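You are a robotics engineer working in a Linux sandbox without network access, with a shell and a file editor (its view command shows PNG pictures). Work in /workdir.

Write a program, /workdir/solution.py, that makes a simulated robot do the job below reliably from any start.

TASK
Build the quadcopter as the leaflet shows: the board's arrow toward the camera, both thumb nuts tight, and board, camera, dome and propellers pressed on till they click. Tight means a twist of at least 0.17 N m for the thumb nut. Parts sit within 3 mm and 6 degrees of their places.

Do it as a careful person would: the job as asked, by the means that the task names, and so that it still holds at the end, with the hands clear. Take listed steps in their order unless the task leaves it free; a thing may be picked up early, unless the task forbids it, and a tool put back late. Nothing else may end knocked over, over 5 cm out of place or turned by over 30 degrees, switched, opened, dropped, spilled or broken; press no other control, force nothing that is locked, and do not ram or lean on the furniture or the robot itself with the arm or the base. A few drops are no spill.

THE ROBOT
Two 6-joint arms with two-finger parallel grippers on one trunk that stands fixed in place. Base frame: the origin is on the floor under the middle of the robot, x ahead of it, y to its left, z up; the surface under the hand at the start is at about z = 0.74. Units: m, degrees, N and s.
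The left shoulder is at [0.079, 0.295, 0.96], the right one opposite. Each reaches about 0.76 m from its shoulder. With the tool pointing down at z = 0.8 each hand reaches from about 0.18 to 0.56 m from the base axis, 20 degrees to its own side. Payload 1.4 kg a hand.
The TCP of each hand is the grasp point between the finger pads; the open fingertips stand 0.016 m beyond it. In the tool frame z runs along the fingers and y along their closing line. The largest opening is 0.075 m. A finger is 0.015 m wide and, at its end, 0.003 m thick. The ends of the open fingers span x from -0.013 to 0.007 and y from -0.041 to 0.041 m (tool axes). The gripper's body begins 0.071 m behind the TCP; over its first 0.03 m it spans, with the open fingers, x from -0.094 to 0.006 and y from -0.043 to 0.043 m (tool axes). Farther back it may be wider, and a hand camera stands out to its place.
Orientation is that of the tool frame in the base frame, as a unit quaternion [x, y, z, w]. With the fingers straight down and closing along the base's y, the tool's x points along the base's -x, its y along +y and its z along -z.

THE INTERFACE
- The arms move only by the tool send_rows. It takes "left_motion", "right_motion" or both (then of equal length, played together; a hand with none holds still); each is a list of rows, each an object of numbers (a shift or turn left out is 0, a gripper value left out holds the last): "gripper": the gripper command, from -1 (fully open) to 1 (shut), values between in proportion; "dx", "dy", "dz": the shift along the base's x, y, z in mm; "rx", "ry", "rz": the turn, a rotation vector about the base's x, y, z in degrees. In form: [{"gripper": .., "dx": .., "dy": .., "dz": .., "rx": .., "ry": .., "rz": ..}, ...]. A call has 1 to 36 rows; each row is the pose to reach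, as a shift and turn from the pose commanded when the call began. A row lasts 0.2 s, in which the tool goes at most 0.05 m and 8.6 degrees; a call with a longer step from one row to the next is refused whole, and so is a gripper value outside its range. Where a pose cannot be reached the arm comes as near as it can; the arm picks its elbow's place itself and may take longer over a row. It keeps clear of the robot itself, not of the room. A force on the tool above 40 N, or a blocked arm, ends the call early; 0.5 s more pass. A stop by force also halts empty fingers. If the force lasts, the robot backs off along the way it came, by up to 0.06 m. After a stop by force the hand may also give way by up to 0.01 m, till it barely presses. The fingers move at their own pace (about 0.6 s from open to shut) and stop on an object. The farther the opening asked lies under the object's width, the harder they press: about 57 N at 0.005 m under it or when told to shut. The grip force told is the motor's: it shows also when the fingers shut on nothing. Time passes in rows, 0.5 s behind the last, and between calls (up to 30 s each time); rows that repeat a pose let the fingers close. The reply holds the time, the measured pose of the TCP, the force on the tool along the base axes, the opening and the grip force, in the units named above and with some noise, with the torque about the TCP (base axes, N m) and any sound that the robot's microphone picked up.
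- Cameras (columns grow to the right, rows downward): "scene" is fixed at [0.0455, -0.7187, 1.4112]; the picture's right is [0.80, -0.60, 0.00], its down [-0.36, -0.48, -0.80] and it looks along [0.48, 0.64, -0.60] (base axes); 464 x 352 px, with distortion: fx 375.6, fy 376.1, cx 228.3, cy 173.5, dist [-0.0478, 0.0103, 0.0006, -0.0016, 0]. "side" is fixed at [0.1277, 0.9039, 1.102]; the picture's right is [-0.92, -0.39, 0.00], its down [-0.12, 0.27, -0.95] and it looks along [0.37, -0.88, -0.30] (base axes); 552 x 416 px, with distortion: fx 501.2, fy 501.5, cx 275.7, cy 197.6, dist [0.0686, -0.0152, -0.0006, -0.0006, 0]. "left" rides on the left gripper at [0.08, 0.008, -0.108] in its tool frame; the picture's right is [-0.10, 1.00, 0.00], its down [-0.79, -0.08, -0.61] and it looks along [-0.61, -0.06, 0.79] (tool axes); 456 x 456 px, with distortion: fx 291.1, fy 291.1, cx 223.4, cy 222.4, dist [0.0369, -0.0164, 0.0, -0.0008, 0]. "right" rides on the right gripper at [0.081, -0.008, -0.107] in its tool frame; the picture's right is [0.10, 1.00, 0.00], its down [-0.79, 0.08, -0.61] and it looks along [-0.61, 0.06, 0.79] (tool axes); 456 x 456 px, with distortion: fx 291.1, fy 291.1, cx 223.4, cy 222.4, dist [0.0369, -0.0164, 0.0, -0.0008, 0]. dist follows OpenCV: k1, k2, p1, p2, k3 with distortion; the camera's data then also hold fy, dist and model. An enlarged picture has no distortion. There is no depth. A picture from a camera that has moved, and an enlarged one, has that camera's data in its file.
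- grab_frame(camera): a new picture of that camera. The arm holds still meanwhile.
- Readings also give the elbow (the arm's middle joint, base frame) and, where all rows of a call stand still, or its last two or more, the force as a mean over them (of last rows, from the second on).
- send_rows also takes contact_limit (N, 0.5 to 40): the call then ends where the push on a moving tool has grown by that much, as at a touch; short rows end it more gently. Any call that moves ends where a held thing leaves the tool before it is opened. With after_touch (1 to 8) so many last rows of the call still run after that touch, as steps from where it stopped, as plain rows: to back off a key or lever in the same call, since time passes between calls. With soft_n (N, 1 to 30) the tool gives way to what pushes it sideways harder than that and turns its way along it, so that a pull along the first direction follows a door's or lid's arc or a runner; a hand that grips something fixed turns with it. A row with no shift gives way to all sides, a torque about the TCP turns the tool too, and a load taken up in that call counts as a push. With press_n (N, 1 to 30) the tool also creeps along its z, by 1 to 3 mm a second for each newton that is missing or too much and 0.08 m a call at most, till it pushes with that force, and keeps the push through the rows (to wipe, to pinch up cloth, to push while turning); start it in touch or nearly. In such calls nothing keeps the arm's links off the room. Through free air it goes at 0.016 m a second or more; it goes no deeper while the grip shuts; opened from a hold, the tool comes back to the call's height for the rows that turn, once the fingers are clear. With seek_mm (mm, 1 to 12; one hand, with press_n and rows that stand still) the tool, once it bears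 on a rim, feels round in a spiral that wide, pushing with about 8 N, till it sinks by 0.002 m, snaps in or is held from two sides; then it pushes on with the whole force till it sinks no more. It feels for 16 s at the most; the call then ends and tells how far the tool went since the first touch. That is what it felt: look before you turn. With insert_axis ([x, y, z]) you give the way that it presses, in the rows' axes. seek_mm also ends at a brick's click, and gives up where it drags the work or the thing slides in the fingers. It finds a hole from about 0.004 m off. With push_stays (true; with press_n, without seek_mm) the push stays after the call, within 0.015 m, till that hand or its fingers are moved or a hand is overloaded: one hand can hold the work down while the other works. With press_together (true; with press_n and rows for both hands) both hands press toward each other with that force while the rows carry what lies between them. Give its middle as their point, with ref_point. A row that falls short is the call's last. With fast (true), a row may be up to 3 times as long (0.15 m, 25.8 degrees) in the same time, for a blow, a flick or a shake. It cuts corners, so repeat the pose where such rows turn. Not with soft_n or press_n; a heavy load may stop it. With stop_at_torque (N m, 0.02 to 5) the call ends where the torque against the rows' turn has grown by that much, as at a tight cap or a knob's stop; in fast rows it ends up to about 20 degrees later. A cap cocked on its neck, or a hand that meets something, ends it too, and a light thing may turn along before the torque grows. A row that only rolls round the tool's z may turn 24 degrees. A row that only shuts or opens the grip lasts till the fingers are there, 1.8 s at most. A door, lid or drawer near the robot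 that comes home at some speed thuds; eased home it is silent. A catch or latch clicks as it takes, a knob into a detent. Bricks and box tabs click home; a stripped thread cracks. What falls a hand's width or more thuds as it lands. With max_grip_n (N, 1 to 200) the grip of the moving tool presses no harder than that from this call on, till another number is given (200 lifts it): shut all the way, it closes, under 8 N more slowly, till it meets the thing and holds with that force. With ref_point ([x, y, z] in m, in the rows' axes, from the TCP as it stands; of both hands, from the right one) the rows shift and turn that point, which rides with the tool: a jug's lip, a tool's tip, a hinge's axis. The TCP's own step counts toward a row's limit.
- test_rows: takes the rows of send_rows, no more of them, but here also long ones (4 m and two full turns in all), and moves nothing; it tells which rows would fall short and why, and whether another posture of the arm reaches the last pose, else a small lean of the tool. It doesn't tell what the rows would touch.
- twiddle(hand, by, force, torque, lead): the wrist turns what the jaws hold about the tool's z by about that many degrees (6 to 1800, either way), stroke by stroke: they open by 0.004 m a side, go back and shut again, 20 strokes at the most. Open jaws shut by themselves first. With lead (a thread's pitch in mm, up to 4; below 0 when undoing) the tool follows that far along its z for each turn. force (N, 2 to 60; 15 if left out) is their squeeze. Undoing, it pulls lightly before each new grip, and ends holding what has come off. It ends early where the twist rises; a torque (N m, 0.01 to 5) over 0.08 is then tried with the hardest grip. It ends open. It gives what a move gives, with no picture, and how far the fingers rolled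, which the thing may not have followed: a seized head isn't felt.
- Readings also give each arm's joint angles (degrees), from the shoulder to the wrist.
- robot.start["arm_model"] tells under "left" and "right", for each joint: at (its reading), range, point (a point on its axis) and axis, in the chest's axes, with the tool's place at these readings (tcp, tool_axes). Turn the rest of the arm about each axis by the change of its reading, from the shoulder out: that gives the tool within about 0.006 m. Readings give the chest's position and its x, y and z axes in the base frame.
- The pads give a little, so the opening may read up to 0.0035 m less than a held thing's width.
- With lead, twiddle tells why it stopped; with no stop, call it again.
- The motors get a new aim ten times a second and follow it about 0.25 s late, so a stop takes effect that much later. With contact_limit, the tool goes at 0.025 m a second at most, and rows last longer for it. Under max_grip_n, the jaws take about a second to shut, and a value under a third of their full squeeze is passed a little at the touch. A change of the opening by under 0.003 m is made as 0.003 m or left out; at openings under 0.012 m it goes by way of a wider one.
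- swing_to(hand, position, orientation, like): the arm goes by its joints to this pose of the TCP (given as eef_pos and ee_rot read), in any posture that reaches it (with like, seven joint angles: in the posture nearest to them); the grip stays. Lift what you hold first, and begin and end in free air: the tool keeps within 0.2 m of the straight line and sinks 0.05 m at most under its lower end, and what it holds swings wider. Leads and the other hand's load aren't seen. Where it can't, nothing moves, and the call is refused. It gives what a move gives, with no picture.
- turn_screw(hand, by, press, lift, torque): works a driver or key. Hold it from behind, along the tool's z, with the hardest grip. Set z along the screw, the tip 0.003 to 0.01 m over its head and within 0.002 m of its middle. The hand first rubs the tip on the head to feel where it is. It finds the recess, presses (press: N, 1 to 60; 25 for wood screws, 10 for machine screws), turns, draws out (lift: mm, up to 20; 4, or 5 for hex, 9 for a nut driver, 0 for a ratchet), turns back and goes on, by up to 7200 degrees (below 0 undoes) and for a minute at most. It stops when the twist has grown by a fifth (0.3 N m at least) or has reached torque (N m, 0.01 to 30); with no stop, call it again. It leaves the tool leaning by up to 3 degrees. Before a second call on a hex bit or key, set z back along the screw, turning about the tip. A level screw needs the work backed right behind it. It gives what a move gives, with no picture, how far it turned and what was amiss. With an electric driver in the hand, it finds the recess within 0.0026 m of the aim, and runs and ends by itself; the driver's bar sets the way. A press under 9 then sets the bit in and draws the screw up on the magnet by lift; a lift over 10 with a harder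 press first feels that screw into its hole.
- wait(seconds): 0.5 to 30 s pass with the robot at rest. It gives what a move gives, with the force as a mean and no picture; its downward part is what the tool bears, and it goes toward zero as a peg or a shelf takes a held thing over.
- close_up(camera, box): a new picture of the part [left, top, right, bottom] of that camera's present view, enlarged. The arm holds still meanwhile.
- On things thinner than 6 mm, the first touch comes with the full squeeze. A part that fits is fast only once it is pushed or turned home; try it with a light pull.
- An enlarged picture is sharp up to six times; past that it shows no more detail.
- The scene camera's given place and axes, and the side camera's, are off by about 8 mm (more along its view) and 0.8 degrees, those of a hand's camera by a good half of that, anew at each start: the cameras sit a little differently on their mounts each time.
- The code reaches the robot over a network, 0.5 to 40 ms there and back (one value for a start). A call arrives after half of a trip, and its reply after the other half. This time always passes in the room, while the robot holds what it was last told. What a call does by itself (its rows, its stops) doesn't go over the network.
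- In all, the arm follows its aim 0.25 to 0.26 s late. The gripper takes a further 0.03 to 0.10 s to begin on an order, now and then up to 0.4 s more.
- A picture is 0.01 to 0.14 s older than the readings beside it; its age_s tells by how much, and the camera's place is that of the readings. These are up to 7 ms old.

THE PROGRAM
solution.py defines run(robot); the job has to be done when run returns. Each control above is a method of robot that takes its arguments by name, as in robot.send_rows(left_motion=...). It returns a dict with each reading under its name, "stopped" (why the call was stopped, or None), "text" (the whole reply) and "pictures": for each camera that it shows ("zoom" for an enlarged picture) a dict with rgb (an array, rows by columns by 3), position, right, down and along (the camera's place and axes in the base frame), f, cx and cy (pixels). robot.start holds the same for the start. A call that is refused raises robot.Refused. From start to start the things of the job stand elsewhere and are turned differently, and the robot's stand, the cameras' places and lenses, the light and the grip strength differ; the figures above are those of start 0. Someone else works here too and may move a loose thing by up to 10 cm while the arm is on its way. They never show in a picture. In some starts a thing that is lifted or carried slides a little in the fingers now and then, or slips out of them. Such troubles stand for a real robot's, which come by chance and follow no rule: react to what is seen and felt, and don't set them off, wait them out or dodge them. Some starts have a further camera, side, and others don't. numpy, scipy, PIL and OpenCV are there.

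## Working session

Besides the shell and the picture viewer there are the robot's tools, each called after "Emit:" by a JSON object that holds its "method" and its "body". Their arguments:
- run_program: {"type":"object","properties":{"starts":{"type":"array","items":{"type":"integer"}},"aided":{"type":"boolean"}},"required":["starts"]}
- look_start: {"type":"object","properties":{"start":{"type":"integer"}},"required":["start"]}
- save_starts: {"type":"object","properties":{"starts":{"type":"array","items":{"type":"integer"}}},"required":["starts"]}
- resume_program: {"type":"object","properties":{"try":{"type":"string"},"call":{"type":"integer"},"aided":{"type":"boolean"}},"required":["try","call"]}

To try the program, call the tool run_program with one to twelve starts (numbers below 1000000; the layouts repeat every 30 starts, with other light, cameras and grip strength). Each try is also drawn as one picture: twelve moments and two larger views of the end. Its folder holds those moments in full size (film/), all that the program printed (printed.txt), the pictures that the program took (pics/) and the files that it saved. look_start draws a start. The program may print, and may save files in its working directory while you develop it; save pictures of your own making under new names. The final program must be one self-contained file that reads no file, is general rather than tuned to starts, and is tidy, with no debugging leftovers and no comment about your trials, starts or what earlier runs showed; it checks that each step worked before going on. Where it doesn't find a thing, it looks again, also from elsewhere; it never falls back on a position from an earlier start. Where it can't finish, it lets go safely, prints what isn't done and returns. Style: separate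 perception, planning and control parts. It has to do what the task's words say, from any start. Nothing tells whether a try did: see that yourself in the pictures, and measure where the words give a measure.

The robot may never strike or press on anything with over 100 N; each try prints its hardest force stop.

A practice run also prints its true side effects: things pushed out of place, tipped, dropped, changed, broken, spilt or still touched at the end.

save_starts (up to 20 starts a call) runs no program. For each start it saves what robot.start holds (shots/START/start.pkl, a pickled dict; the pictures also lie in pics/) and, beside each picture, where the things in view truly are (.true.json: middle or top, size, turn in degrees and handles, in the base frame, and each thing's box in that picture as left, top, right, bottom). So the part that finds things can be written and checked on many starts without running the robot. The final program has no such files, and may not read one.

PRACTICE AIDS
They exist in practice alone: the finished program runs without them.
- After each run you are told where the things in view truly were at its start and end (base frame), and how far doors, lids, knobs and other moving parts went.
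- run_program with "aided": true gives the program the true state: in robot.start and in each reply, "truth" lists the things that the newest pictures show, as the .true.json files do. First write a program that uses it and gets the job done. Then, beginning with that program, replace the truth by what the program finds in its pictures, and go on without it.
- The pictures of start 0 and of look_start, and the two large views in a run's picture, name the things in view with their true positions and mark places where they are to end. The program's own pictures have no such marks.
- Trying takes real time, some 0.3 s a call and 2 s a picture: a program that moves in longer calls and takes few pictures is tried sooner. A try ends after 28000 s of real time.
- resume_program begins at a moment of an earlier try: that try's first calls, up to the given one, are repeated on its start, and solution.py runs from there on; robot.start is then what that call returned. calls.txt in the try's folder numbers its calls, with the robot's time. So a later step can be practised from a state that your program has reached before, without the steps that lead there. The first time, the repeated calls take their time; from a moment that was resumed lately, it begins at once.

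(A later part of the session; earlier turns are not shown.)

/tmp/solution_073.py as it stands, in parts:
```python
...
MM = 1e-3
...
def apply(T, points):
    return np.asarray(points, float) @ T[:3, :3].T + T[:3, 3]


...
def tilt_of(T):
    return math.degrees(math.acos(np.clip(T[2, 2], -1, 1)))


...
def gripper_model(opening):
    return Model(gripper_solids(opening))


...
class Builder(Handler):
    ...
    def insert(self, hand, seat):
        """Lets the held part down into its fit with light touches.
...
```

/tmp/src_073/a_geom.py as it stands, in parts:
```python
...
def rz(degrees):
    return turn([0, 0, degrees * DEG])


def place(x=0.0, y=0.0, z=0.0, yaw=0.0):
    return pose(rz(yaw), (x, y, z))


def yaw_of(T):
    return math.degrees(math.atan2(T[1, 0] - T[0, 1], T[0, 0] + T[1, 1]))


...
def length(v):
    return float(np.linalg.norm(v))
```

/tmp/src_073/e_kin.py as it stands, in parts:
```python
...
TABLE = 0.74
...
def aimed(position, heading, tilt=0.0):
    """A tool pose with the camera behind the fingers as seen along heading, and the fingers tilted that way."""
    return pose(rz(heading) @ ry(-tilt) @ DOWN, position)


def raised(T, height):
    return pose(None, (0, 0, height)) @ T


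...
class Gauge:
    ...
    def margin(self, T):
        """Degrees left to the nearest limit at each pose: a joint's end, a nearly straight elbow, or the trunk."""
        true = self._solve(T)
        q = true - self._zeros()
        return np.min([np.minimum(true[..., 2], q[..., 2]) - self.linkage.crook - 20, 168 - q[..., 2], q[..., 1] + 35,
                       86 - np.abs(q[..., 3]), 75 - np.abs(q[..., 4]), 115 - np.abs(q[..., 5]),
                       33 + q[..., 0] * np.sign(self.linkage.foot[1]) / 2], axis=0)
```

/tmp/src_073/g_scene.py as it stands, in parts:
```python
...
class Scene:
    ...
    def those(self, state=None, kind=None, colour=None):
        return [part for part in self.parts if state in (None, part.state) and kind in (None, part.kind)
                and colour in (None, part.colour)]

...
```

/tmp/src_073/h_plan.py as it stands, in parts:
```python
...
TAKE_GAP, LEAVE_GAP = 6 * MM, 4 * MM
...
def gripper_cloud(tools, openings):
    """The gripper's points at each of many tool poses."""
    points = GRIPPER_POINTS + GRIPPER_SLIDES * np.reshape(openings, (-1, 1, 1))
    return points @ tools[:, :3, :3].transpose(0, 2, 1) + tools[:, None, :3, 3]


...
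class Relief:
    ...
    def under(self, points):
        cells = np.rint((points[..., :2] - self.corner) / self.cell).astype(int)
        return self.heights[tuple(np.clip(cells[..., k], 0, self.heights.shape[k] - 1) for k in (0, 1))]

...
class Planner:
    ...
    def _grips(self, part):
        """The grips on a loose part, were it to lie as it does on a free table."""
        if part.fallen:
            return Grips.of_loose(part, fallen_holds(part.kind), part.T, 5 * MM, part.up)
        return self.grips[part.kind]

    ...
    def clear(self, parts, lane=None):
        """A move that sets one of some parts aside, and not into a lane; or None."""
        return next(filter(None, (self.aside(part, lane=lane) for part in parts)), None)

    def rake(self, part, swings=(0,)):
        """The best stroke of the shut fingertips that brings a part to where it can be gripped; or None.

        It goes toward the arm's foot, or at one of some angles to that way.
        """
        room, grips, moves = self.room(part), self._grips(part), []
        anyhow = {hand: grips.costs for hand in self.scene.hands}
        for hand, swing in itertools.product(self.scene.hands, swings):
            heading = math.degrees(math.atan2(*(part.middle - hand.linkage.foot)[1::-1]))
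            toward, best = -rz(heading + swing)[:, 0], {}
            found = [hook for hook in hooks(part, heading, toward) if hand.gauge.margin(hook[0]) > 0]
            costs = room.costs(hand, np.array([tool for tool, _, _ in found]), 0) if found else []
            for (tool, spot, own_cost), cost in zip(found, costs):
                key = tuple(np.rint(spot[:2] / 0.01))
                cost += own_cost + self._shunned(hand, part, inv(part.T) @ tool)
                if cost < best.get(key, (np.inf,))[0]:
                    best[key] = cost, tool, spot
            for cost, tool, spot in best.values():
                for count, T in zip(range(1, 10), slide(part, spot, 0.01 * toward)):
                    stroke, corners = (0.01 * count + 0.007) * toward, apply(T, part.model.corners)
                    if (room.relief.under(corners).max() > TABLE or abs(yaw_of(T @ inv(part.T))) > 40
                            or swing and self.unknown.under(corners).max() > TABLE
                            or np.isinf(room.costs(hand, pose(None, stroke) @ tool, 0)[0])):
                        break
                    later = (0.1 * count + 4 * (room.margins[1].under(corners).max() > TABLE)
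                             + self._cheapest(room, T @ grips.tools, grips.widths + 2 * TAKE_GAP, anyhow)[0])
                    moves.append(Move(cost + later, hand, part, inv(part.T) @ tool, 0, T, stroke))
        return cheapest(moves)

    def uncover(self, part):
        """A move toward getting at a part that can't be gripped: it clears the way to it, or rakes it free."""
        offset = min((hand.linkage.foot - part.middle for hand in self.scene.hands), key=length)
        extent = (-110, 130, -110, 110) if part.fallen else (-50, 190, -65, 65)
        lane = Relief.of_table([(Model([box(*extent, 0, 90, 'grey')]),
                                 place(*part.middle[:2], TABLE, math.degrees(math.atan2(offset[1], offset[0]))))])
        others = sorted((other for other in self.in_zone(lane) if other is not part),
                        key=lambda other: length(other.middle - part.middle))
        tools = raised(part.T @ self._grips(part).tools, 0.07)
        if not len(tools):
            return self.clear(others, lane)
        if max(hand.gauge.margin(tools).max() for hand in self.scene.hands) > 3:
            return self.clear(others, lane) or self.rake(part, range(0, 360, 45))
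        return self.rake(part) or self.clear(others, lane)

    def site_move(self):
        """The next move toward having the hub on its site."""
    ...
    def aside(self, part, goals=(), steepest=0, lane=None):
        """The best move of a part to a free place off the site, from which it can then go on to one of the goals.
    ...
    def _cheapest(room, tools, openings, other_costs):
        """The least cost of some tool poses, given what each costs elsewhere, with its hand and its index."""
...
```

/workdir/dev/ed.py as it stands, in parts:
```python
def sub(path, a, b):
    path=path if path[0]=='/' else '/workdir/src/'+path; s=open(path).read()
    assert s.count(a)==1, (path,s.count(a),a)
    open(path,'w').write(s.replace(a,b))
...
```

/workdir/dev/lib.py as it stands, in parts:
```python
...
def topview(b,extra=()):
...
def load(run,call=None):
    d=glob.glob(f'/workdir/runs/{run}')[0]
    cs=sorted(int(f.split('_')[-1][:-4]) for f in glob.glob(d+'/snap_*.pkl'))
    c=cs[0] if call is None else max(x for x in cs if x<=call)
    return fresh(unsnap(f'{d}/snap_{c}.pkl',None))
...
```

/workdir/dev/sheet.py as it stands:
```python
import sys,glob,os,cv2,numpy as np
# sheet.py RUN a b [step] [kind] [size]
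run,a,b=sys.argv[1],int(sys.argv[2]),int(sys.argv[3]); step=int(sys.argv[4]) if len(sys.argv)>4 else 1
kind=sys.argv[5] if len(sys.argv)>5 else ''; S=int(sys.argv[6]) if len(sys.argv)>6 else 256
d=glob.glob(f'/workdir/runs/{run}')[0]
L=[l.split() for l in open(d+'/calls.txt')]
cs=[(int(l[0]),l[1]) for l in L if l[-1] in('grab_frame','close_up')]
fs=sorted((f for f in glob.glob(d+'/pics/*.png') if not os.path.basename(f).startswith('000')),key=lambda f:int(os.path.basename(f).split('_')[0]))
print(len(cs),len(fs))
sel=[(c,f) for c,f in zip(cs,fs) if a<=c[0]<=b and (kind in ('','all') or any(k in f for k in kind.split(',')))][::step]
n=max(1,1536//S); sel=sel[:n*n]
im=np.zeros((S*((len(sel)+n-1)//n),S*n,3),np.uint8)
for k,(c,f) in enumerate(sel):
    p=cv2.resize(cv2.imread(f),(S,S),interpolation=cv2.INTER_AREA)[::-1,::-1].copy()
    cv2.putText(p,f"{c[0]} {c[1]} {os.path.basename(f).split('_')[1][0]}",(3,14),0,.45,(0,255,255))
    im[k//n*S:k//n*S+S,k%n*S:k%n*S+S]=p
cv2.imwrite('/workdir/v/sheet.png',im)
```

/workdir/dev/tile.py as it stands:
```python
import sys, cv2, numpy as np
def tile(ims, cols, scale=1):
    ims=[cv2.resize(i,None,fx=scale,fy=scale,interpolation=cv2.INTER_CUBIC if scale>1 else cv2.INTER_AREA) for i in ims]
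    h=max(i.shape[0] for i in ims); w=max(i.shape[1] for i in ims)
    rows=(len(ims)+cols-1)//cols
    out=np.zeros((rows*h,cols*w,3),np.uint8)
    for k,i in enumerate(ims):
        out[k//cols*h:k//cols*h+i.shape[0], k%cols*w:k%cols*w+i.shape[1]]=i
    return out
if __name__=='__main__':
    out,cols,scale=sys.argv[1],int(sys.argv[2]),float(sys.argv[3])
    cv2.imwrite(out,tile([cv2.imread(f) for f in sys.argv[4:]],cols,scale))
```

```bash
cd /workdir && cat src/e_kin.py src/i_hand.py; cat src/c_parts.py | sed -n 1,123p
```

```text
# ======================================================================================
# Perception: where the arms truly are
# ======================================================================================

HANDS = ('left', 'right')
TABLE = 0.74
DOWN = np.diag([-1.0, 1.0, -1.0])


def aimed(position, heading, tilt=0.0):
    """A tool pose with the camera behind the fingers as seen along heading, and the fingers tilted that way."""
    return pose(rz(heading) @ ry(-tilt) @ DOWN, position)


def raised(T, height):
    return pose(None, (0, 0, height)) @ T


class Linkage:
    """One arm as yaw, shoulder, elbow, wrist pitch, wrist lean and roll, all in degrees."""

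    def __init__(self, model, chest):
        points, tcp = np.array(model['point']) + chest, np.array(model['tcp']) + chest
        axes, at = np.array(model['tool_axes']), model['at']
        self.foot = np.r_[points[0, :2], points[1, 2]]
        self.inset = length(points[1, :2] - points[0, :2])
        self.upper, self.fore = length(points[3] - points[1]), length(points[4] - points[3])
        self.crook = at[1] + at[3] - math.degrees(math.acos((points[4, 2] - points[3, 2]) / self.fore))
        self.neck = length(np.cross(points[5] - points[4], model['axis'][5]))
        wrist = points[5] + np.dot(points[4] - points[5], model['axis'][5]) * np.array(model['axis'][5])
        self.wrist = axes @ (wrist - tcp) * (1, 0, 1)

    def frames(self, q):
        """The pose of the TCP, and a point and the axis of each joint."""
        R = rz(q[0])
        p = self.foot + R[:, 0] * self.inset
        joints = [(self.foot, R[:, 2])]
        for angle, link in ((q[1], self.upper), (q[1] + q[2] - self.crook, self.fore), (q[1] + q[2] + q[3], self.neck)):
            joints.append((p, R[:, 1]))
            p = p + (R @ ry(angle))[:, 2] * link
        R = R @ ry(q[1] + q[2] + q[3])
        joints.append((p, R[:, 0]))
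        R = R @ rx(q[4])
        joints.append((p, R[:, 2]))
        R = R @ rz(q[5])
        return pose(R, p - R @ self.wrist), np.array(joints)

    def solve(self, T):
        """Joint angles for a pose of the TCP, or for an array of poses; out of reach the elbow is straight."""
        R = T[..., :3, :3]
        wrist = T[..., :3, 3] + R @ self.wrist - self.foot
        yaw = np.arctan2(wrist[..., 1], wrist[..., 0])
        c, s = np.cos(yaw)[..., None], np.sin(yaw)[..., None]
        ahead, across = c * R[..., 0, :] + s * R[..., 1, :], c * R[..., 1, :] - s * R[..., 0, :]
        pitch = np.arctan2(ahead[..., 2], R[..., 2, 2]) % (2 * math.pi)
        out = np.hypot(wrist[..., 0], wrist[..., 1]) - self.inset - self.neck * np.sin(pitch)
        up = wrist[..., 2] - self.neck * np.cos(pitch)
        cosine = np.clip((out ** 2 + up ** 2 - self.upper ** 2 - self.fore ** 2) / (2 * self.upper * self.fore), -1, 1)
        bend = np.arccos(cosine)
        shoulder = np.arctan2(out, up) - np.arctan2(self.fore * np.sin(bend), self.upper + self.fore * cosine)
        elbow = bend + self.crook * DEG
        lean, roll = -np.arcsin(np.clip(across[..., 2], -1, 1)), np.arctan2(across[..., 0], across[..., 1])
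        return np.degrees(np.stack([yaw, shoulder, elbow, pitch - shoulder - elbow, lean, roll], axis=-1))

    def loads(self, q):
        """Gravity's torque on each joint (N m)."""
        T, joints = self.frames(q)
        masses = [(joints[2, 0], 1.0, 1), (joints[3, 0], 0.8, 2), (joints[4, 0], 0.4, 3),
                  (apply(T, (-0.03, 0, -0.1)), 0.9, 5)]
        torques = np.zeros(6)
        for centre, mass, last in masses:
            levers, axes = centre - joints[:last + 1, 0], joints[:last + 1, 1]
            torques[:last + 1] += 9.81 * mass * (levers[:, 0] * axes[:, 1] - levers[:, 1] * axes[:, 0])
        return torques


class Gauge:
    """Maps between an arm's readings and its true pose, given an estimate of its errors.

    The errors are: its foot's pose, the zeros of five joints, the sag of four, the tool's pose, and the passing play.
    """

    FOOT, ZEROS, SAG, TOOL, PLAY = slice(0, 6), slice(6, 11), slice(11, 15), slice(15, 21), slice(21, 27)
    USUAL = np.r_[np.zeros(11), np.array([0.03, 0.05, 0.37, 1.05]) * DEG, np.zeros(12)]
    DOUBT = np.r_[np.array([12, 12, 7]) * MM, np.array([1, 1, 1, 1, 1, 3, 3, 3, 0.05, 0.07, 0.15, 0.3]) * DEG,
                  np.full(3, 1.5 * MM), np.full(3, 0.5 * DEG), np.full(3, 0.5 * MM), np.full(3, 0.1 * DEG)]

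    def __init__(self, linkage):
        self.linkage, self.error = linkage, self.USUAL.copy()

    def _ends(self):
        foot = pose(None, self.linkage.foot)
        return foot @ twist(self.error[self.FOOT]) @ inv(foot), twist(self.error[self.TOOL] + self.error[self.PLAY])

    def _sag(self, loads):
        return np.r_[0, self.error[self.SAG] * loads[1:5], 0] / DEG

    def _zeros(self):
        return np.r_[0, self.error[self.ZEROS]] / DEG

    def truly(self, q):
        """The true pose at the read joint angles, and its twist (tool frame) for each error."""
        loads, (foot, tool) = self.linkage.loads(q), self._ends()
        T, joints = self.linkage.frames(q + self._zeros() + self._sag(loads))
        turns = np.c_[np.cross(joints[:, 1], T[:3, 3] - joints[:, 0]) @ T[:3, :3], joints[:, 1] @ T[:3, :3]].T
        slopes = np.hstack([adjoint(inv(T) @ pose(None, self.linkage.foot)), turns[:, 1:], turns[:, 1:5] * loads[1:5],
                            np.eye(6), np.eye(6)])
        return foot @ T @ tool, slopes

    def _solve(self, T):
        foot, tool = self._ends()
        return self.linkage.solve(inv(foot) @ T @ inv(tool))

    def joints(self, T):
        """The joint angles to be read when the tool truly is at T."""
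        q = self._solve(T) - self._zeros()
        return q - self._sag(self.linkage.loads(q))

    def margin(self, T):
        """Degrees left to the nearest limit at each pose: a joint's end, a nearly straight elbow, or the trunk."""
        true = self._solve(T)
        q = true - self._zeros()
        return np.min([np.minimum(true[..., 2], q[..., 2]) - self.linkage.crook - 20, 168 - q[..., 2], q[..., 1] + 35,
                       86 - np.abs(q[..., 3]), 75 - np.abs(q[..., 4]), 115 - np.abs(q[..., 5]),
                       33 + q[..., 0] * np.sign(self.linkage.foot[1]) / 2], axis=0)
# ======================================================================================
# Control: moving one hand
# ======================================================================================

# How far each joint gives under a torque (degrees per N m).
GIVE = np.array([0.72, 0.72, 0.72, 4.6, 4.6, 4.6])


def camera_pose(picture):
    u, _, vt = np.linalg.svd(np.array([picture['right'], picture['down'], picture['along']], float).T)
    return pose(u @ vt, picture['position'])


class Hand:
    """Moves one tool through true poses, allowing for the arm's errors and for its joints' friction."""

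    def __init__(self, robot, name):
        self.robot, self.name, self.side = robot, name, 1 if name == 'left' else -1
        self.linkage = Linkage(robot.start['arm_model'][name], np.array(robot.start['chest position']))
        self.gauge = Gauge(self.linkage)
        self.friction, self.bias = np.array([0.15, 0.34, 0.15, 0.15, 0.2, 0.22]), np.zeros(6)
        self.held, self.taken, self.width, self.balks = None, None, None, 0
        self.clicked = self.pressing = self.swaying = False
        self._note(robot.start)
        self.command, self.in_step = self.read, False
        self.told_mount = inv(self.read) @ camera_pose(robot.start['pictures'][name])
        self.mount, self.white, self.view, self.zoom = self.told_mount, None, None, None

    def _note(self, reply):
        self.reply, self.opening = reply, reply[self.name + '_width']
        self.clicked |= any(sound in str(reply.get('heard')) for sound in ('snap', 'click'))
        self.read = pose(Rotation.from_quat(reply[self.name + '_ee_rot']).as_matrix(), reply[self.name + '_eef_pos'])
        return reply

    @property
    def angles(self):
        return self.linkage.solve(self.read)

    @property
    def T(self):
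        return self.gauge.truly(self.angles)[0]

    @property
    def gripping(self):
        return self.reply[self.name + '_grasp_force'] > 5

    @property
    def holding(self):
        """Whether the fingers still stand as they did on the part that they took."""
        return self.gripping and self.opening > max(self.width - 0.007, 0.004)

    def picture(self, box=None):
        """A picture of this hand's camera, enlarged if a box is given; it is taken anew while the arm still sways."""
        for _ in range(3):
            if self.swaying:
                self._note(self.robot.wait(seconds=0.5))
            if box is None:
                picture = self.robot.grab_frame(camera=self.name)['pictures'][self.name]
            else:
                picture = self.robot.close_up(camera=self.name, box=box)['pictures']['zoom']
            before, self.read = self.read, camera_pose(picture) @ inv(self.told_mount)
            self.swaying = length((self.read - before)[:3, 3]) > 3 * MM
            if not self.swaying:
                break
        return picture

    def _rows(self, commands, step):
        """Splits a path of commanded poses into steps that are short enough."""
        before = self.command
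        for T in commands:
            shift, swing = T[:3, 3] - before[:3, 3], turn_of(T[:3, :3] @ before[:3, :3].T)
            n = max(1, math.ceil(length(shift) / step), math.ceil(length(swing) / (8.3 * DEG)))
            yield from (pose(turn(swing * k / n) @ before[:3, :3], before[:3, 3] + shift * k / n)
                        for k in range(1, n + 1))
            before = T

    def _send(self, commands, opening=None, **options):
        rows = []
        for T in commands:
            values = np.r_[(T[:3, 3] - self.command[:3, 3]) / MM, turn_of(T[:3, :3] @ self.command[:3, :3].T) / DEG]
            rows.append(dict(zip(('dx', 'dy', 'dz', 'rx', 'ry', 'rz'), values.round(3).tolist())))
            if opening is not None:
                rows[-1]['gripper'] = float(np.clip(1 - 2 * opening / WIDE, -1, 1))
        reply = self._note(self.robot.send_rows(**{self.name + '_motion': rows}, **options))
        self.command, self.swaying = commands[-1], length((commands[-1] - self.command)[:3, 3]) > 0.1
        log('rows', self.name, len(rows), options, reply)
        if reply['stopped'] or 'press_n' in options:
            self.command, self.in_step = self.read, False
        elif 'out of reach' in reply['text']:
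            self.command, self.in_step = self.linkage.frames(self.angles + self.bias)[0], False
        return reply

    def get_in_step(self):
        """Makes the commanded pose a known one again, if the arm can take it; for free air only."""
        if not self.in_step:
            T = self.read
            with contextlib.suppress(self.robot.Refused):
                self._note(self.robot.swing_to(hand=self.name, position=T[:3, 3].tolist(),
                                               orientation=Rotation.from_matrix(T[:3, :3]).as_quat().tolist(),
                                               like=self.reply[self.name + '_joint angles']))
                self.command, self.in_step = T, True

    def follow(self, poses, step=0.045, opening=None, free=True, **options):
        """Goes through true poses, by at most step a row; false if the move was stopped."""
        before, lead, commands = self.angles, np.zeros(6), []
        for T in poses:
            q = self.gauge.joints(T)
            lead = np.clip(lead + (q - before) / 0.15, -1, 1)
            commands.append(self.linkage.frames(q + self.bias + lead * self.friction)[0])
            before = q
        rows = list(self._rows(commands, step))
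        while rows:
            turned = [length(turn_of(T[:3, :3] @ self.command[:3, :3].T)) > 160 * DEG for T in rows[:36]]
            n = turned.index(True) if any(turned) else len(turned)
            stopped = self._send(rows[:n], opening, **options)['stopped']
            if stopped:
                # A finger that still touched a part which was let go stops the call as it comes clear.
                return self.held is None and 'left the tool' in stopped and self.line(poses[-1], free=False)
            rows = rows[n:]
        log('Q', self.name, free, self.in_step, self.held is not None, before, self.angles, lead, self.bias, self.friction)
        if free and self.in_step and before[2] > 60:
            miss = np.clip(before - self.angles, -0.4, 0.4)
            self.bias = np.clip(self.bias + 0.15 * miss, -1.5, 1.5)
            self.friction = np.clip(self.friction + 0.1 * miss * lead, 0.03, 1.0)
        return True

    def line(self, goal, step=0.03, **options):
        """Goes to a pose along a straight line."""
        start = self.T
        shift, swing = goal[:3, 3] - start[:3, 3], turn_of(goal[:3, :3] @ start[:3, :3].T)
        n = max(1, math.ceil(length(shift) / step))
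        return self.follow([pose(turn(swing * k / n) @ start[:3, :3], start[:3, 3] + shift * k / n)
                            for k in range(1, n + 1)], **options)

    def sweep(self, goal):
        """Poses on the way to a goal, as the joints would go there."""
        start, end = self.angles, self.gauge.joints(goal)
        poses = [self.gauge.truly(start + (end - start) * s)[0] for s in np.linspace(0, 1, 5)]
        n = 4 * max(max(length(b[:3, 3] - a[:3, 3]) / 0.043, length(turn_of(b[:3, :3] @ a[:3, :3].T)) / (7.6 * DEG))
                    for a, b in zip(poses, poses[1:]))
        return [self.gauge.truly(start + (end - start) * s)[0] for s in np.linspace(0, 1, math.ceil(n) + 2)[1:]]

    def set_opening(self, opening):
        """Moves the fingers; if a jolt halts them, they are told again."""
        if self._send([self.command], opening)['stopped']:
            self._send([self.command], opening)

    def press(self, force):
        """Pushes straight down with a force, which stays until the hand is moved."""
        self._send([self.command] * 12, press_n=force, insert_axis=[0, 0, -1], push_stays=True)
        self.pressing = force > 1

    def ease(self):
        if self.pressing:
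            self.press(1)

    def bear_down(self, force):
        """Aims each joint beyond where it stands by what it gives while the fingertips bear a weight."""
        joints = self.linkage.frames(self.angles)[1]
        torques = -force * np.cross(joints[:, 1], apply(self.read, (0, 0, 0.016)) - joints[:, 0])[:, 2]
        self._send(list(self._rows([self.linkage.frames(self.angles + self.bias + GIVE * torques)[0]], 0.006)))

    def shove(self, force):
        """Pushes down harder than press can, by aiming deep and stopping at a force."""
        self.pressing = self.line(raised(self.T, -0.08), free=False, contact_limit=force)
        self.ease()

    @property
    def torque(self):
        """The torque that resists a clockwise turn about the vertical."""
        return self.reply[self.name + '_torque'][2]
# ======================================================================================
# Perception: the kit and the gripper (mm; each part stands on z = 0)
# ======================================================================================

DECK, BEAM, PLATE, MOTOR, MAST = 10.0, 23.5, 27.5, 43.0, 60.0
STUD, REACH, MAST_AT, SOCKET_AT = 52.0, 118.0, 58.0, -57.4
# The gripper's largest opening (m).
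WIDE = 0.075
ARM_COLOURS = {45: 'white', 135: 'white', 225: 'red', 315: 'red'}
PROP_COLOURS = {45: 'blue', 135: 'orange', 225: 'blue', 315: 'orange'}


def bevelled(a, b, z0, z1, cut, colour, edges):
    rings = ((cut, z0), (0, z0 + cut), (0, z1 - cut), (cut, z1))
    return Solid([[(x, y, z) for x, y in cut_rectangle(a - d, b - d, 0.02 if d else cut)] for d, z in rings],
                 colour, edges)


def pin(x, y, radius, z0, z1, colour):
    return lathe(x, y, [(radius, z0), (radius, z1 - 1.5), (radius - 1, z1)], colour, 12, 'outline')


def tab(x0, x1, y0, y1):
    rings = ((0, DECK), (0, DECK + 3.2), (0.7, DECK + 3.9))
    return Solid([[(x, y, z) for x, y in rectangle(x0 + d, x1 - d, y0 + d, y1 - d)] for d, z in rings],
                 'black', 'outline')


def hub_solids(colour):
    solids = [prism(cut_rectangle(68, 68, 39.8), 5, DECK, colour), prism(circle(0, 0, 55, 8), 0, 5, 'black', 'none'),
              tab(-7.5, 7.5, -47.1, -45), patch([(-7.1, -27), (0, -40.2), (7.1, -27)], DECK, 'yellow'),
              lathe(0, MAST_AT, [(5.9, DECK), (5.9, MAST - 0.8), (5.1, MAST)], 'black', 16, 'outline'),
              pin(0, MAST_AT, 3, MAST, 67, 'steel')]
    for yaw, mark in ARM_COLOURS.items():
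        seat = [patch(rectangle(33, 66, -8, 8), DECK, mark), pin(39, 0, 2.45, DECK, 21, 'steel'),
                pin(59, 0, 2.45, DECK, 21, 'steel')]
        solids += [solid.turned(yaw) for solid in seat] + [tab(19, 21.2, -7.5, 7.5).turned(yaw - 45)]
    for side in (-1, 1):
        solids += [lathe(side * STUD, 0, [(5.35, DECK), (5.35, BEAM)], 'brass', 6, 'all'),
                   pin(side * STUD, 0, 2.9, BEAM, 41.8, 'steel'),
                   patch(rectangle(side * 15 - 2.5, side * 15 + 2.5, -15, 15), DECK, 'yellow'),
                   tab(side * 13.25 - 1, side * 13.25 + 1, -65.8, -47.2)]
    return solids


def arm_solids(colour):
    return [lathe(0, 0, [(20.35, 0), (20.35, BEAM)], colour, 24), box(-86, -15, -8, 8, DECK, BEAM, colour),
            box(-45.7, -15, -7.7, 7.7, 0, DECK, colour), pin(-28, 0, 1.95, BEAM, 31.8, colour),
            box(-51, -36, -2.8, 2.8, BEAM, 24.4, 'black', 'outline'),
            patch(rectangle(-51, -36, -0.8, 0.8), 24.4, 'yellow'),
            lathe(0, 0, [(13.9, BEAM), (13.9, 36.8)], 'black', 24),
            lathe(0, 0, [(13.95, 36.8), (13.95, 40.3), (12.1, MOTOR)], 'steel', 24), pin(0, 0, 2.5, MOTOR, 51, 'steel'),
            *[patch(circle(x, 0, 3, 16), BEAM, 'hole') for x in (-79, -59)],
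            *[patch(circle(x, y, 2.26, 6), MOTOR, 'orange') for x, y in circle(0, 0, 8.8, 6)]]


def guard_solids(colour):
    solids = (bow(0, 14.95, 19.6, 0, 360, 0, 11.9, colour, 20) + bow(-28, 2.6, 6.6, 0, 360, 0, 4.8, colour, 12)
              + bow(0, 56.1, 59.1, -70, 70, 21, 28, colour, 14) + [box(-23, -19, -3, 3, 0, 4.8, colour, 'outline')])
    for yaw in (-62, 0, 62):
        solids += [box(18.6, 58.9, -1.9, 1.9, 0, 3.4, colour).turned(yaw),
                   box(56.4, 58.9, -1.9, 1.9, 3.4, 21, colour).turned(yaw)]
    return solids


def plate_solids(colour):
    half = [box(42, 62, -11.9, 11.9, 0, 3.9, colour), patch(circle(STUD, 0, 3.7, 16), 3.9, 'steel'),
            box(19.4, 22.1, -40.8, 40.8, 4, 16.3, colour), box(-19.4, 19.4, 38.4, 40.8, 4, 16.3, colour)]
    return [prism(cut_rectangle(42, 44, 14), 0, 4, colour)] + half + [solid.turned(180) for solid in half]


def battery_solids(colour):
    return [bevelled(18.35, 37, 0, 30, 2.2, colour, 'outline'), patch(rectangle(-15.6, 15.6, -7.1, 7.1), 30, 'white')]


def board_solids(colour):
    rail = Solid([[(x, y, z) for x, y in rectangle(12.4, 17.9 - d, d - 17.9, 17.9 - d)]
                  for d, z in ((0.7, 0), (0, 0.7), (0, 8.7))], 'black', 'outline')
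    return [box(-18, 18, -18, 18, 8.7, 10.6, colour), box(-4.6, 4.6, -4.6, 4.6, 10.6, 12, 'black'),
            prism([(-7, -7), (0, -17), (7, -7)], 10.6, 12.3, 'yellow'), rail, rail.turned(180)]


def camera_solids(colour):
    lens = lathe(0, 0, [(7.05, 9), (7.05, 19.4), (6.4, 20)], 'black', 16).moved(pose(rx(90), (0, 0, 13 * MM)))
    return [bevelled(11, 9, 0, 24, 2, colour, 'all'), lens]


def nut_solids(colour):
    return [lathe(0, 0, [(7.45, 0), (7.45, 9)], colour), lathe(0, 0, [(12.3, 9), (12.3, 21)], colour, 24),
            patch(circle(0, 0, 4.5, 16), 21, 'black')]


def dome_solids(colour):
    socket = patch(circle(0, 0, 3.3, 12), 0, 'hole').moved(pose(rx(180)))
    return [lathe(0, 0, [(17.05, 0), (17.05, 12), (12.05, 16)], colour, 24), socket]


def prop_solids(colour):
    rings = [[(8.8 * math.sin(u) * math.cos(v), 1.1 * math.sin(u) * math.sin(v), 25.8 - 23.8 * math.cos(u))
              for v in np.arange(8) * math.pi / 4] for u in np.linspace(0.12, math.pi - 0.12, 9)]
    pitch = -18.8 if colour == 'blue' else 18.8
    blade = Solid(rings, colour, 'outline').moved(pose(rx(pitch) @ ry(90) @ rz(90), (0, 0, 4.9 * MM)))
    return [lathe(0, 0, [(7.5, 0), (7.5, 14), (4.5, 16)], colour), blade, blade.turned(180)]


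def gripper_solids(opening):
    """The fingers at an opening (m) and the body behind them, in the tool frame."""
    half, solids = opening / MM / 2, []
    # Height, front edge, back edge, inner face and outer face of a finger.
    levels = [(-54, 8.9, -86, 3.8, 22.5), (-44.5, 6.9, -60.9, 3.25, 21.3), (-26.7, 7.1, -42.8, 1.95, 13.45),
              (-8.9, 6.5, -24.5, 0.25, 7), (15, 6.8, -5.4, -0.05, 2.85), (16, 5.1, -3.3, 0.65, 1.6)]
    for side in (1, -1):
        rings = [[(x, y, z) for x, y in rectangle(back, front, *sorted((side * (half + inner), side * (half + outer))))]
                 for z, front, back, inner, outer in levels]
        solids += [Solid(rings[k:k + 2], 'gripper', 'outline') for k in range(len(rings) - 1)]
        solids.append(box(-94, 7, *sorted((side * (half + 3), side * (half + 23))), -62, -54, 'gripper', 'none'))
    return solids + [box(-40, 7, half - 35, half + 22, -64, -56, 'gripper', 'none'),
                     box(-94, 7, -43, 43, -101, -63, 'gripper', 'none')]


@functools.lru_cache(maxsize=8)
def gripper_model(opening):
    return Model(gripper_solids(opening))
```

```bash
cd /workdir && python3 dev/sheet.py 074_start293 100 330 1 left,right 256
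```

```text
548 548
```

View /workdir/v/sheet.png

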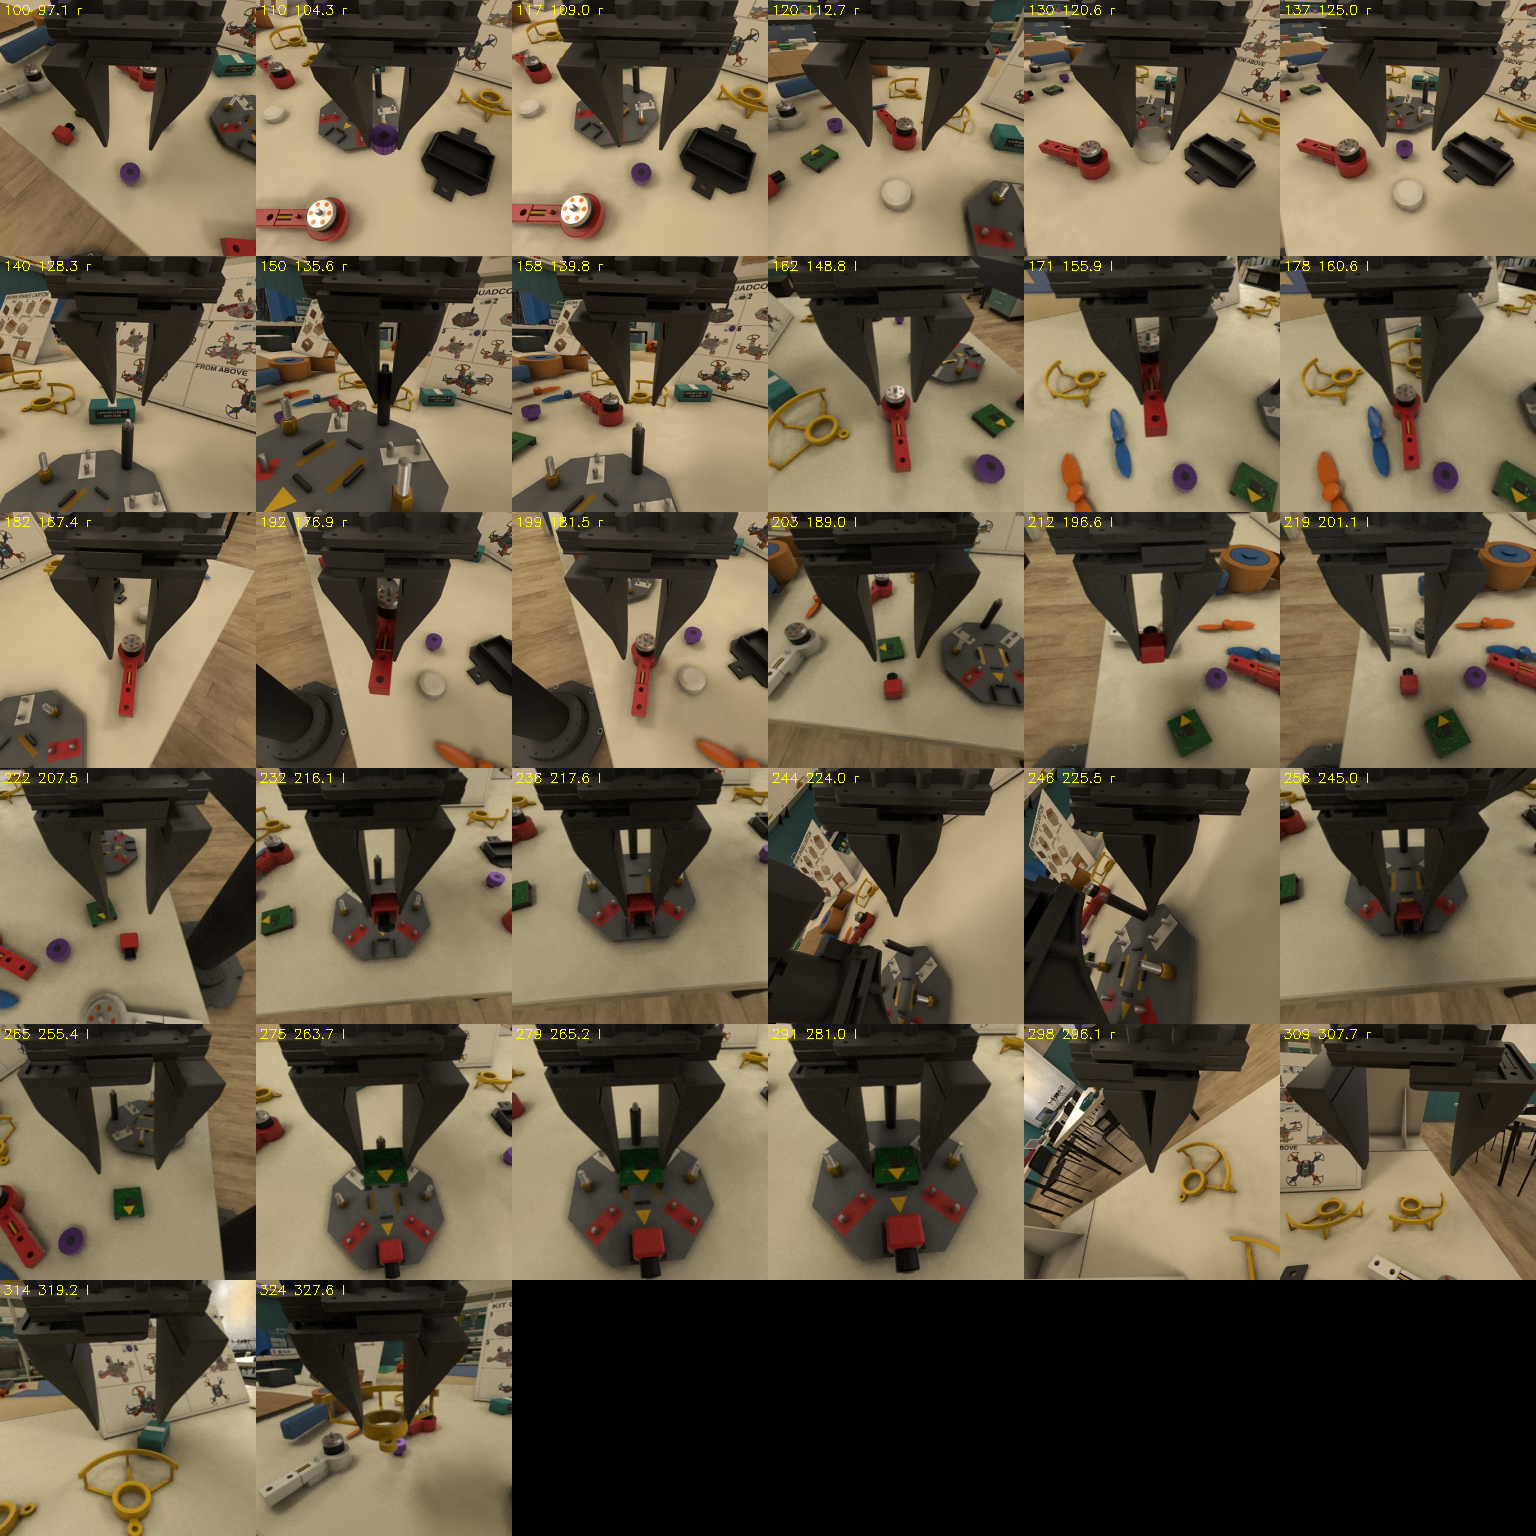

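```bash
cd /workdir && grep -E " (MOVE|SETBACK|RAKED) " runs/046_start233/log.txt | cut -c1-150 | head -50; ls runs/046_start233 | grep snap_ | sed 's/snap_//;s/.pkl//' | sort -n | tr '\n' ' '; cat runs/074_start293/pics/000_scene.json | head -30; ls shots/23/pics
```

```text
266 168s MOVE purple nut left 0.44 tilt 0.00 [39.62  0.53] [45. 18.] 0.00 aside
357 226s MOVE purple nut right 1.61 tilt 0.00 [34.7  -0.65] [ 45. -22.] 0.00 aside
384 250s MOVE white dome right 2.24 tilt 16.00 [45.45  0.65] [ 41. -28.] 0.00 aside
430 282s MOVE grey hub right 2.67 tilt 32.00 [ 53.06 -12.42] [41.5 -2. ] -90.00 aside
488 318s MOVE red arm left 2.33 tilt 0.00 [52.8   7.65] [55. 16.] -30.00 aside
579 378s MOVE red arm right 1.58 tilt 0.00 [ 38.29 -19.68] [ 35. -26.] -120.00 aside
646 424s MOVE red camera left 3.27 tilt 0.00 [33.93 10.94] [39. 18.] 180.00 aside
729 477s MOVE red camera left 0.50 tilt 0.00 [39.03 18.08] [35.45 -2.3 ] -89.78 seat
860 574s MOVE green board left 0.39 tilt 0.00 [40.61 12.17] [41.21 -2.32] -89.88 seat
997 664s MOVE purple nut right 0.67 tilt 0.00 [ 47.27 -14.93] [ 45. -22.] 0.00 aside
1069 713s MOVE teal battery right 14.46 tilt 58.00 [66.9  -4.55] [62.81 -6.77] 57.63 aside
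1128 758s RAKED teal battery loose [66.9  -4.53] 38.99 [65.34 -5.22] 35.32 [62.81 -6.77] 57.63
1128 758s MOVE teal battery right 11.82 tilt 52.00 [65.34 -5.22] [62.33 -7.03] 54.58 aside
1186 800s RAKED teal battery loose [65.34 -5.16] 35.52 [63.51 -6.26] 46.72 [62.33 -7.03] 54.58
1186 800s MOVE teal battery left 8.54 tilt 48.00 [63.51 -6.26] [39. 16.] 30.00 aside
1278 861s MOVE yellow guard right 9.47 tilt 46.00 [ 70.84 -45.51] [ 65.05 -43.89] -155.39 aside
1320 897s RAKED yellow guard loose [ 70.85 -45.51] -156.92 [ 64.9  -43.71] -153.08 [ 65.05 -43.89] -155.39
1320 897s MOVE red arm right 0.56 tilt 0.00 [ 34.98 -26.18] [ 32.77 -10.64] -134.84 seat
1365 927s MOVE white arm left 1.46 tilt 8.00 [39.65 24.98] [49.45  6.14] 45.02 seat
1531 1026s MOVE white arm right 2.29 tilt 16.00 [ 53.27 -45.78] [ 49.47 -10.52] -44.80 seat
1622 1085s MOVE red arm left 4.26 tilt 0.00 [54.88 16.12] [32.73  6.1 ] 135.18 seat
1759 1172s MOVE black plate right 2.36 tilt 8.00 [ 53.89 -29.68] [41.07 -2.21] 90.07 seat
1866 1241s MOVE purple nut left 0.05 tilt 0.00 [44.82 18.13] [41.04  3.02] -30.00 seat
2366 1644s MOVE teal battery left 0.16 tilt 0.00 [39.05 16.12] [41. 18.] 60.00 aside
2458 1704s MOVE purple nut right 0.30 tilt 0.00 [ 44.99 -22.09] [40.88 -6.52] 84.79 seat
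2931 2097s MOVE yellow guard left 7.83 tilt 48.00 [62.77  8.68] [ 47. -24.] -30.00 aside
3025 2158s MOVE yellow guard right 2.66 tilt 16.00 [ 46.9  -23.96] [ 48.79 -10.49] -49.94 seat
3152 2238s MOVE yellow guard right 7.60 tilt 48.00 [ 69.56 -30.84] [ 51. -32.] 150.00 aside
3218 2281s MOVE yellow guard right 2.99 tilt 0.00 [ 51.01 -32.  ] [32.23 -9.28] -139.06 seat
3291 2328s MOVE yellow guard left 10.08 tilt 40.00 [66.91 21.04] [59. 16.] 0.00 aside
3383 2390s MOVE yellow guard left 3.94 tilt 16.00 [59.12 16.01] [50.14  6.14] 41.35 seat
3404 2403s SETBACK the yellow guard does not lie as planned
3404 2403s MOVE yellow guard left 7.48 tilt 24.00 [59.22 15.93] [59. 16.] 0.00 aside
3494 2456s MOVE yellow guard left 5.17 tilt 16.00 [58.84 16.06] [50.16  6.06] 41.21 seat
3613 2526s MOVE yellow guard right 7.83 tilt 40.00 [ 64.9 -43.7] [ 51. -32.] -120.00 aside
3688 2577s MOVE yellow guard right 4.06 tilt 0.00 [ 51.01 -32.02] [33.54  7.55] 130.21 seat
3818 2655s MOVE orange prop right 2.60 tilt 0.00 [ 41.34 -38.29] [32.17 -8.91] -138.91 seat
3879 2703s MOVE blue prop left 2.77 tilt 8.00 [53.71 21.35] [33.78  7.63] 128.57 seat
4040 2804s MOVE orange prop left 4.22 tilt 0.00 [50.53 27.65] [50.27  6.13] -138.94 seat
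4233 2927s MOVE blue prop right 6.44 tilt 0.00 [ 40.3  -49.28] [ 48.56 -10.5 ] -51.15 seat
4375 3022s MOVE teal battery left 0.81 tilt 0.00 [40.91 18.02] [41.24 -1.39] 83.95 seat
4506 3104s MOVE white dome right 3.92 tilt 10.00 [ 40.83 -28.02] [46.94 -1.92] -96.19 seat
266 357 384 430 488 579 646 729 860 997 1069 1128 1186 1278 1320 1365 1531 1622 1759 1866 2010 2366 2458 2558 2931 3025 3152 3218 3291 3383 3494 3613 3688 3818 3879 4040 4233 4375 4506 4627 {"position": [0.1718, -1.0914, 1.6561], "right": [0.9252, -0.3795, 0.0], "down": [-0.2443, -0.5955, -0.7654], "along": [0.2905, 0.7081, -0.6436], "f": 453.1, "cx": 228.3, "cy": 173.5, "fy": 453.7, "dist": [-0.0478, 0.0103, 0.0006, -0.0016, 0], "model": "radial", "age_s": 0.093}000_left.json
000_left.png
000_left.true.json
000_right.json
000_right.png
000_right.true.json
000_scene.json
000_scene.png
000_scene.true.json
000_side.json
000_side.png
000_side.true.json
```

```bash
cd /workdir && cat > /tmp/t7.py <<'E'
exec(open('/workdir/dev/lib.py').read())
b=load('046_start233',1069); sc,pl=b.scene,b.planner
bat=sc.those('loose','battery')[0]
print(bat.T[:3,3],yaw_of(bat.T))
bat.local=place(0.714,0.012,TABLE,39)
cv2.imwrite('/workdir/v/top.png',topview(b))
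for h in b.hands:
    print(h.name,h.linkage.foot,length((bat.middle-h.linkage.foot)[:2]))
    heading=math.degrees(math.atan2(*(bat.middle-h.linkage.foot)[1::-1]))
    for roll in (0,90,-90):
        out=[]
        for tilt in (40,46,52,58,64,70,76):
            r=[d for d in np.arange(.5,.85,.002) if h.gauge.margin(raised(aimed(np.r_[h.linkage.foot[:2]+d*rz(heading)[:2,0],TABLE+.015],heading,tilt)@place(yaw=roll)@place(z=-.016),0))>0 and h.gauge.margin(raised(aimed(np.r_[h.linkage.foot[:2]+d*rz(heading)[:2,0],TABLE+.015],heading,tilt)@place(yaw=roll)@place(z=-.016),0.07))>0]
            T=aimed((0,0,0),heading,tilt)@place(yaw=roll)@place(z=-.016)
            out.append((tilt,round(max(r),3) if r else None, round(-gripper_cloud(T[None],0)[0,:,2].min()*1000)))
        print(roll,out)
t=time.time(); print(pl.uncover(bat),time.time()-t)
for sw in range(0,360,45):
    t=time.time(); m=pl.rake(bat,(sw,)); print(sw,m and (m.cost,m.hand.name,m.goal[:2,3]),round(time.time()-t,1))
E
python3 /tmp/t7.py
```

```text
[ 0.67 -0.05  0.74] 38.95586250288191
left [0.06 0.3  0.96] 0.714787828659666
0 [(40, np.float64(0.662), 4), (46, np.float64(0.688), 4), (52, np.float64(0.712), 7), (58, np.float64(0.732), 23), (64, np.float64(0.748), 40), (70, np.float64(0.76), 55), (76, np.float64(0.768), 71)]
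90 [(40, np.float64(0.698), 1), (46, np.float64(0.72), 1), (52, np.float64(0.738), 2), (58, np.float64(0.75), 5), (64, np.float64(0.76), 14), (70, np.float64(0.766), 24), (76, np.float64(0.766), 33)]
-90 [(40, np.float64(0.696), 1), (46, np.float64(0.718), 1), (52, np.float64(0.736), 2), (58, np.float64(0.75), 5), (64, np.float64(0.76), 14), (70, np.float64(0.764), 24), (76, np.float64(0.766), 33)]
right [ 0.06 -0.3   0.96] 0.724790756011692
0 [(40, np.float64(0.62), 4), (46, np.float64(0.644), 4), (52, np.float64(0.668), 7), (58, np.float64(0.688), 23), (64, np.float64(0.704), 40), (70, np.float64(0.716), 55), (76, np.float64(0.724), 71)]
90 [(40, np.float64(0.656), 1), (46, np.float64(0.678), 1), (52, np.float64(0.694), 2), (58, np.float64(0.708), 5), (64, np.float64(0.716), 14), (70, np.float64(0.722), 24), (76, np.float64(0.724), 33)]
-90 [(40, np.float64(0.656), 1), (46, np.float64(0.678), 1), (52, np.float64(0.694), 2), (58, np.float64(0.708), 5), (64, np.float64(0.718), 14), (70, np.float64(0.722), 24), (76, np.float64(0.724), 33)]
<__main__.Move object at 0x7fda461cdbe0> 4.166604280471802
0 None 4.1
45 None 4.0
90 None 3.9
135 None 3.8
180 None 4.1
225 None 3.9
270 None 4.0
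315 None 3.8
```

View /workdir/v/top.png

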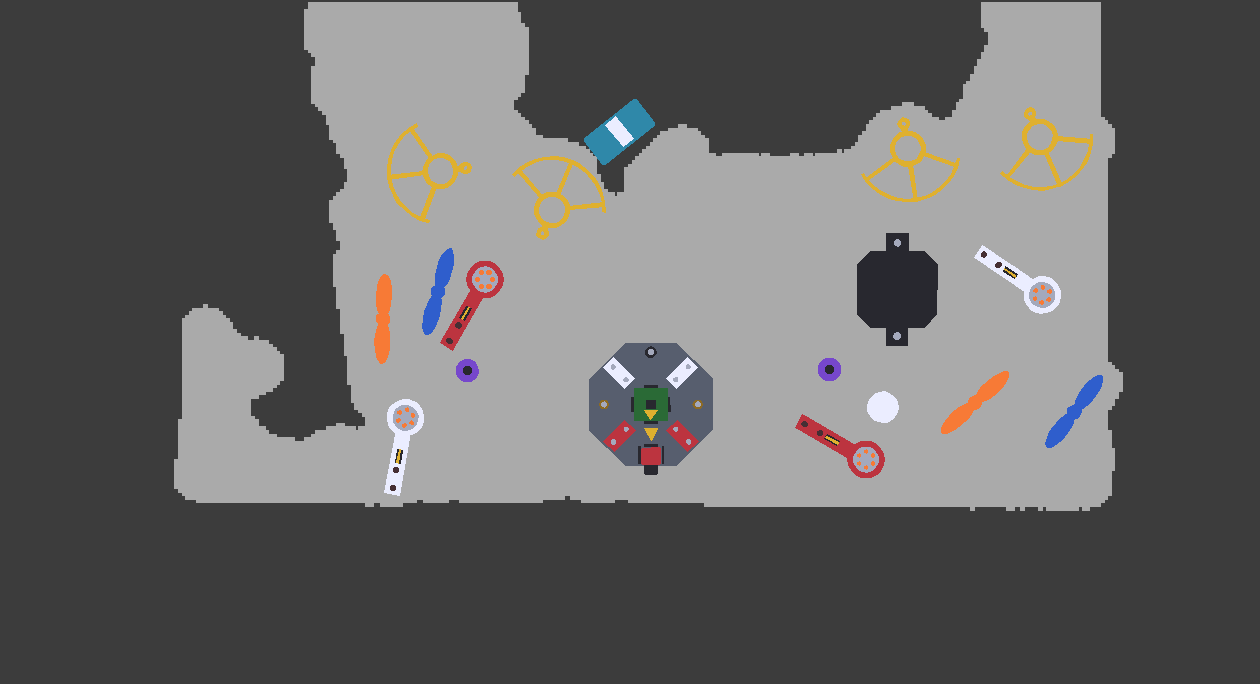

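```bash
cd /workdir && cat dev/ed.py && python3 - <<'E'
import sys; sys.path.insert(0,'dev')
from ed import *
sub('src/h_plan.py','''    def rake(self, part, swings=(0,)):
        """The best stroke of the shut fingertips that brings a part to where it can be gripped; or None.

        It goes toward the arm's foot, or at one of some angles to that way.
        """
        room, grips, moves = self.room(part), self._grips(part), []
        anyhow = {hand: grips.costs for hand in self.scene.hands}
''','''    def remoteness(self, T):
        return min(length(T[:2, 3] - hand.linkage.foot[:2]) for hand in self.scene.hands)

    def rake(self, part, swings=(0,), nearer=False):
        """The best stroke of the shut fingertips that brings a part to where it can be gripped; or None.

        It goes toward the arm's foot, or at one of some angles to that way. With nearer, any real gain will do.
        """
        room, grips, moves = self.room(part), self._grips(part), []
        anyhow = {hand: grips.costs for hand in self.scene.hands}
        unsure = np.mean(self.unknown.under(apply(part.T, part.model.corners)) > TABLE)
''')
sub('src/h_plan.py','''                            or swing and self.unknown.under(corners).max() > TABLE
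''','''                            or swing and np.mean(self.unknown.under(corners) > TABLE) > unsure
''')
sub('src/h_plan.py','''                    later = (0.1 * count + 4 * (room.margins[1].under(corners).max() > TABLE)
                             + self._cheapest(room, T @ grips.tools, grips.widths + 2 * TAKE_GAP, anyhow)[0])
''','''                    later = self._cheapest(room, T @ grips.tools, grips.widths + 2 * TAKE_GAP, anyhow)[0]
                    gain = self.remoteness(part.T) - self.remoteness(T)
                    if nearer and gain > 6 * MM:
                        later = min(later, 30 - 200 * gain)
                    later += 0.1 * count + 4 * (room.margins[1].under(corners).max() > TABLE)
''')
sub('src/h_plan.py','''        return self.rake(part) or self.clear(others, lane)

    def site_move''','''        return self.rake(part) or self.clear(others, lane) or self.rake(part, (0, 30, -30, 60, -60, 80, -80), True)

    def site_move''')
E
cat > /tmp/t8.py <<'E'
exec(open('/workdir/dev/lib.py').read())
b=load('046_start233',1069); sc,pl=b.scene,b.planner
bat=sc.those('loose','battery')[0]
bat.local=place(0.714,0.012,TABLE,39)
for k in range(8):
    t=time.time(); m=pl.uncover(bat) if not pl.aside(bat) else None
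    if m is None: print('end',pl.aside(bat)); break
    print(m.part,m.hand.name,round(m.cost,1),m.stroke,m.goal[:2,3]*100,round(yaw_of(m.goal)),round(180-tilt_of(m.tool)),round(time.time()-t,1))
    if m.stroke is not None:
        cv2.imwrite(f'/workdir/v/top{k}.png',topview(b,[(gripper_model(0),m.part.T@m.tool)]))
    m.part.local=m.goal
E
python3 /tmp/t8.py
```

```text
def sub(path, a, b):
    path=path if path[0]=='/' else '/workdir/src/'+path; s=open(path).read()
    assert s.count(a)==1, (path,s.count(a),a)
    open(path,'w').write(s.replace(a,b))
def cut(path, a, b, new):
    """replace from the start of a up to (not including) b"""
    path=path if path[0]=='/' else '/workdir/src/'+path; s=open(path).read()
    assert s.count(a)==1, (path,s.count(a),a)
    i=s.index(a); j=s.index(b,i+1) if b else len(s)
    open(path,'w').write(s[:i]+new+s[j:])
yellow guard left 8.8 None [37. 16.] 30 32 4.3
end NoneTraceback (most recent call last):
  File "<stdin>", line 3, in <module>
  File "/workdir/dev/ed.py", line 2, in sub
    path=path if path[0]=='/' else '/workdir/src/'+path; s=open(path).read()
                                                           ~~~~^^^^^^
FileNotFoundError: [Errno 2] No such file or directory: '/workdir/src/src/h_plan.py'
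```

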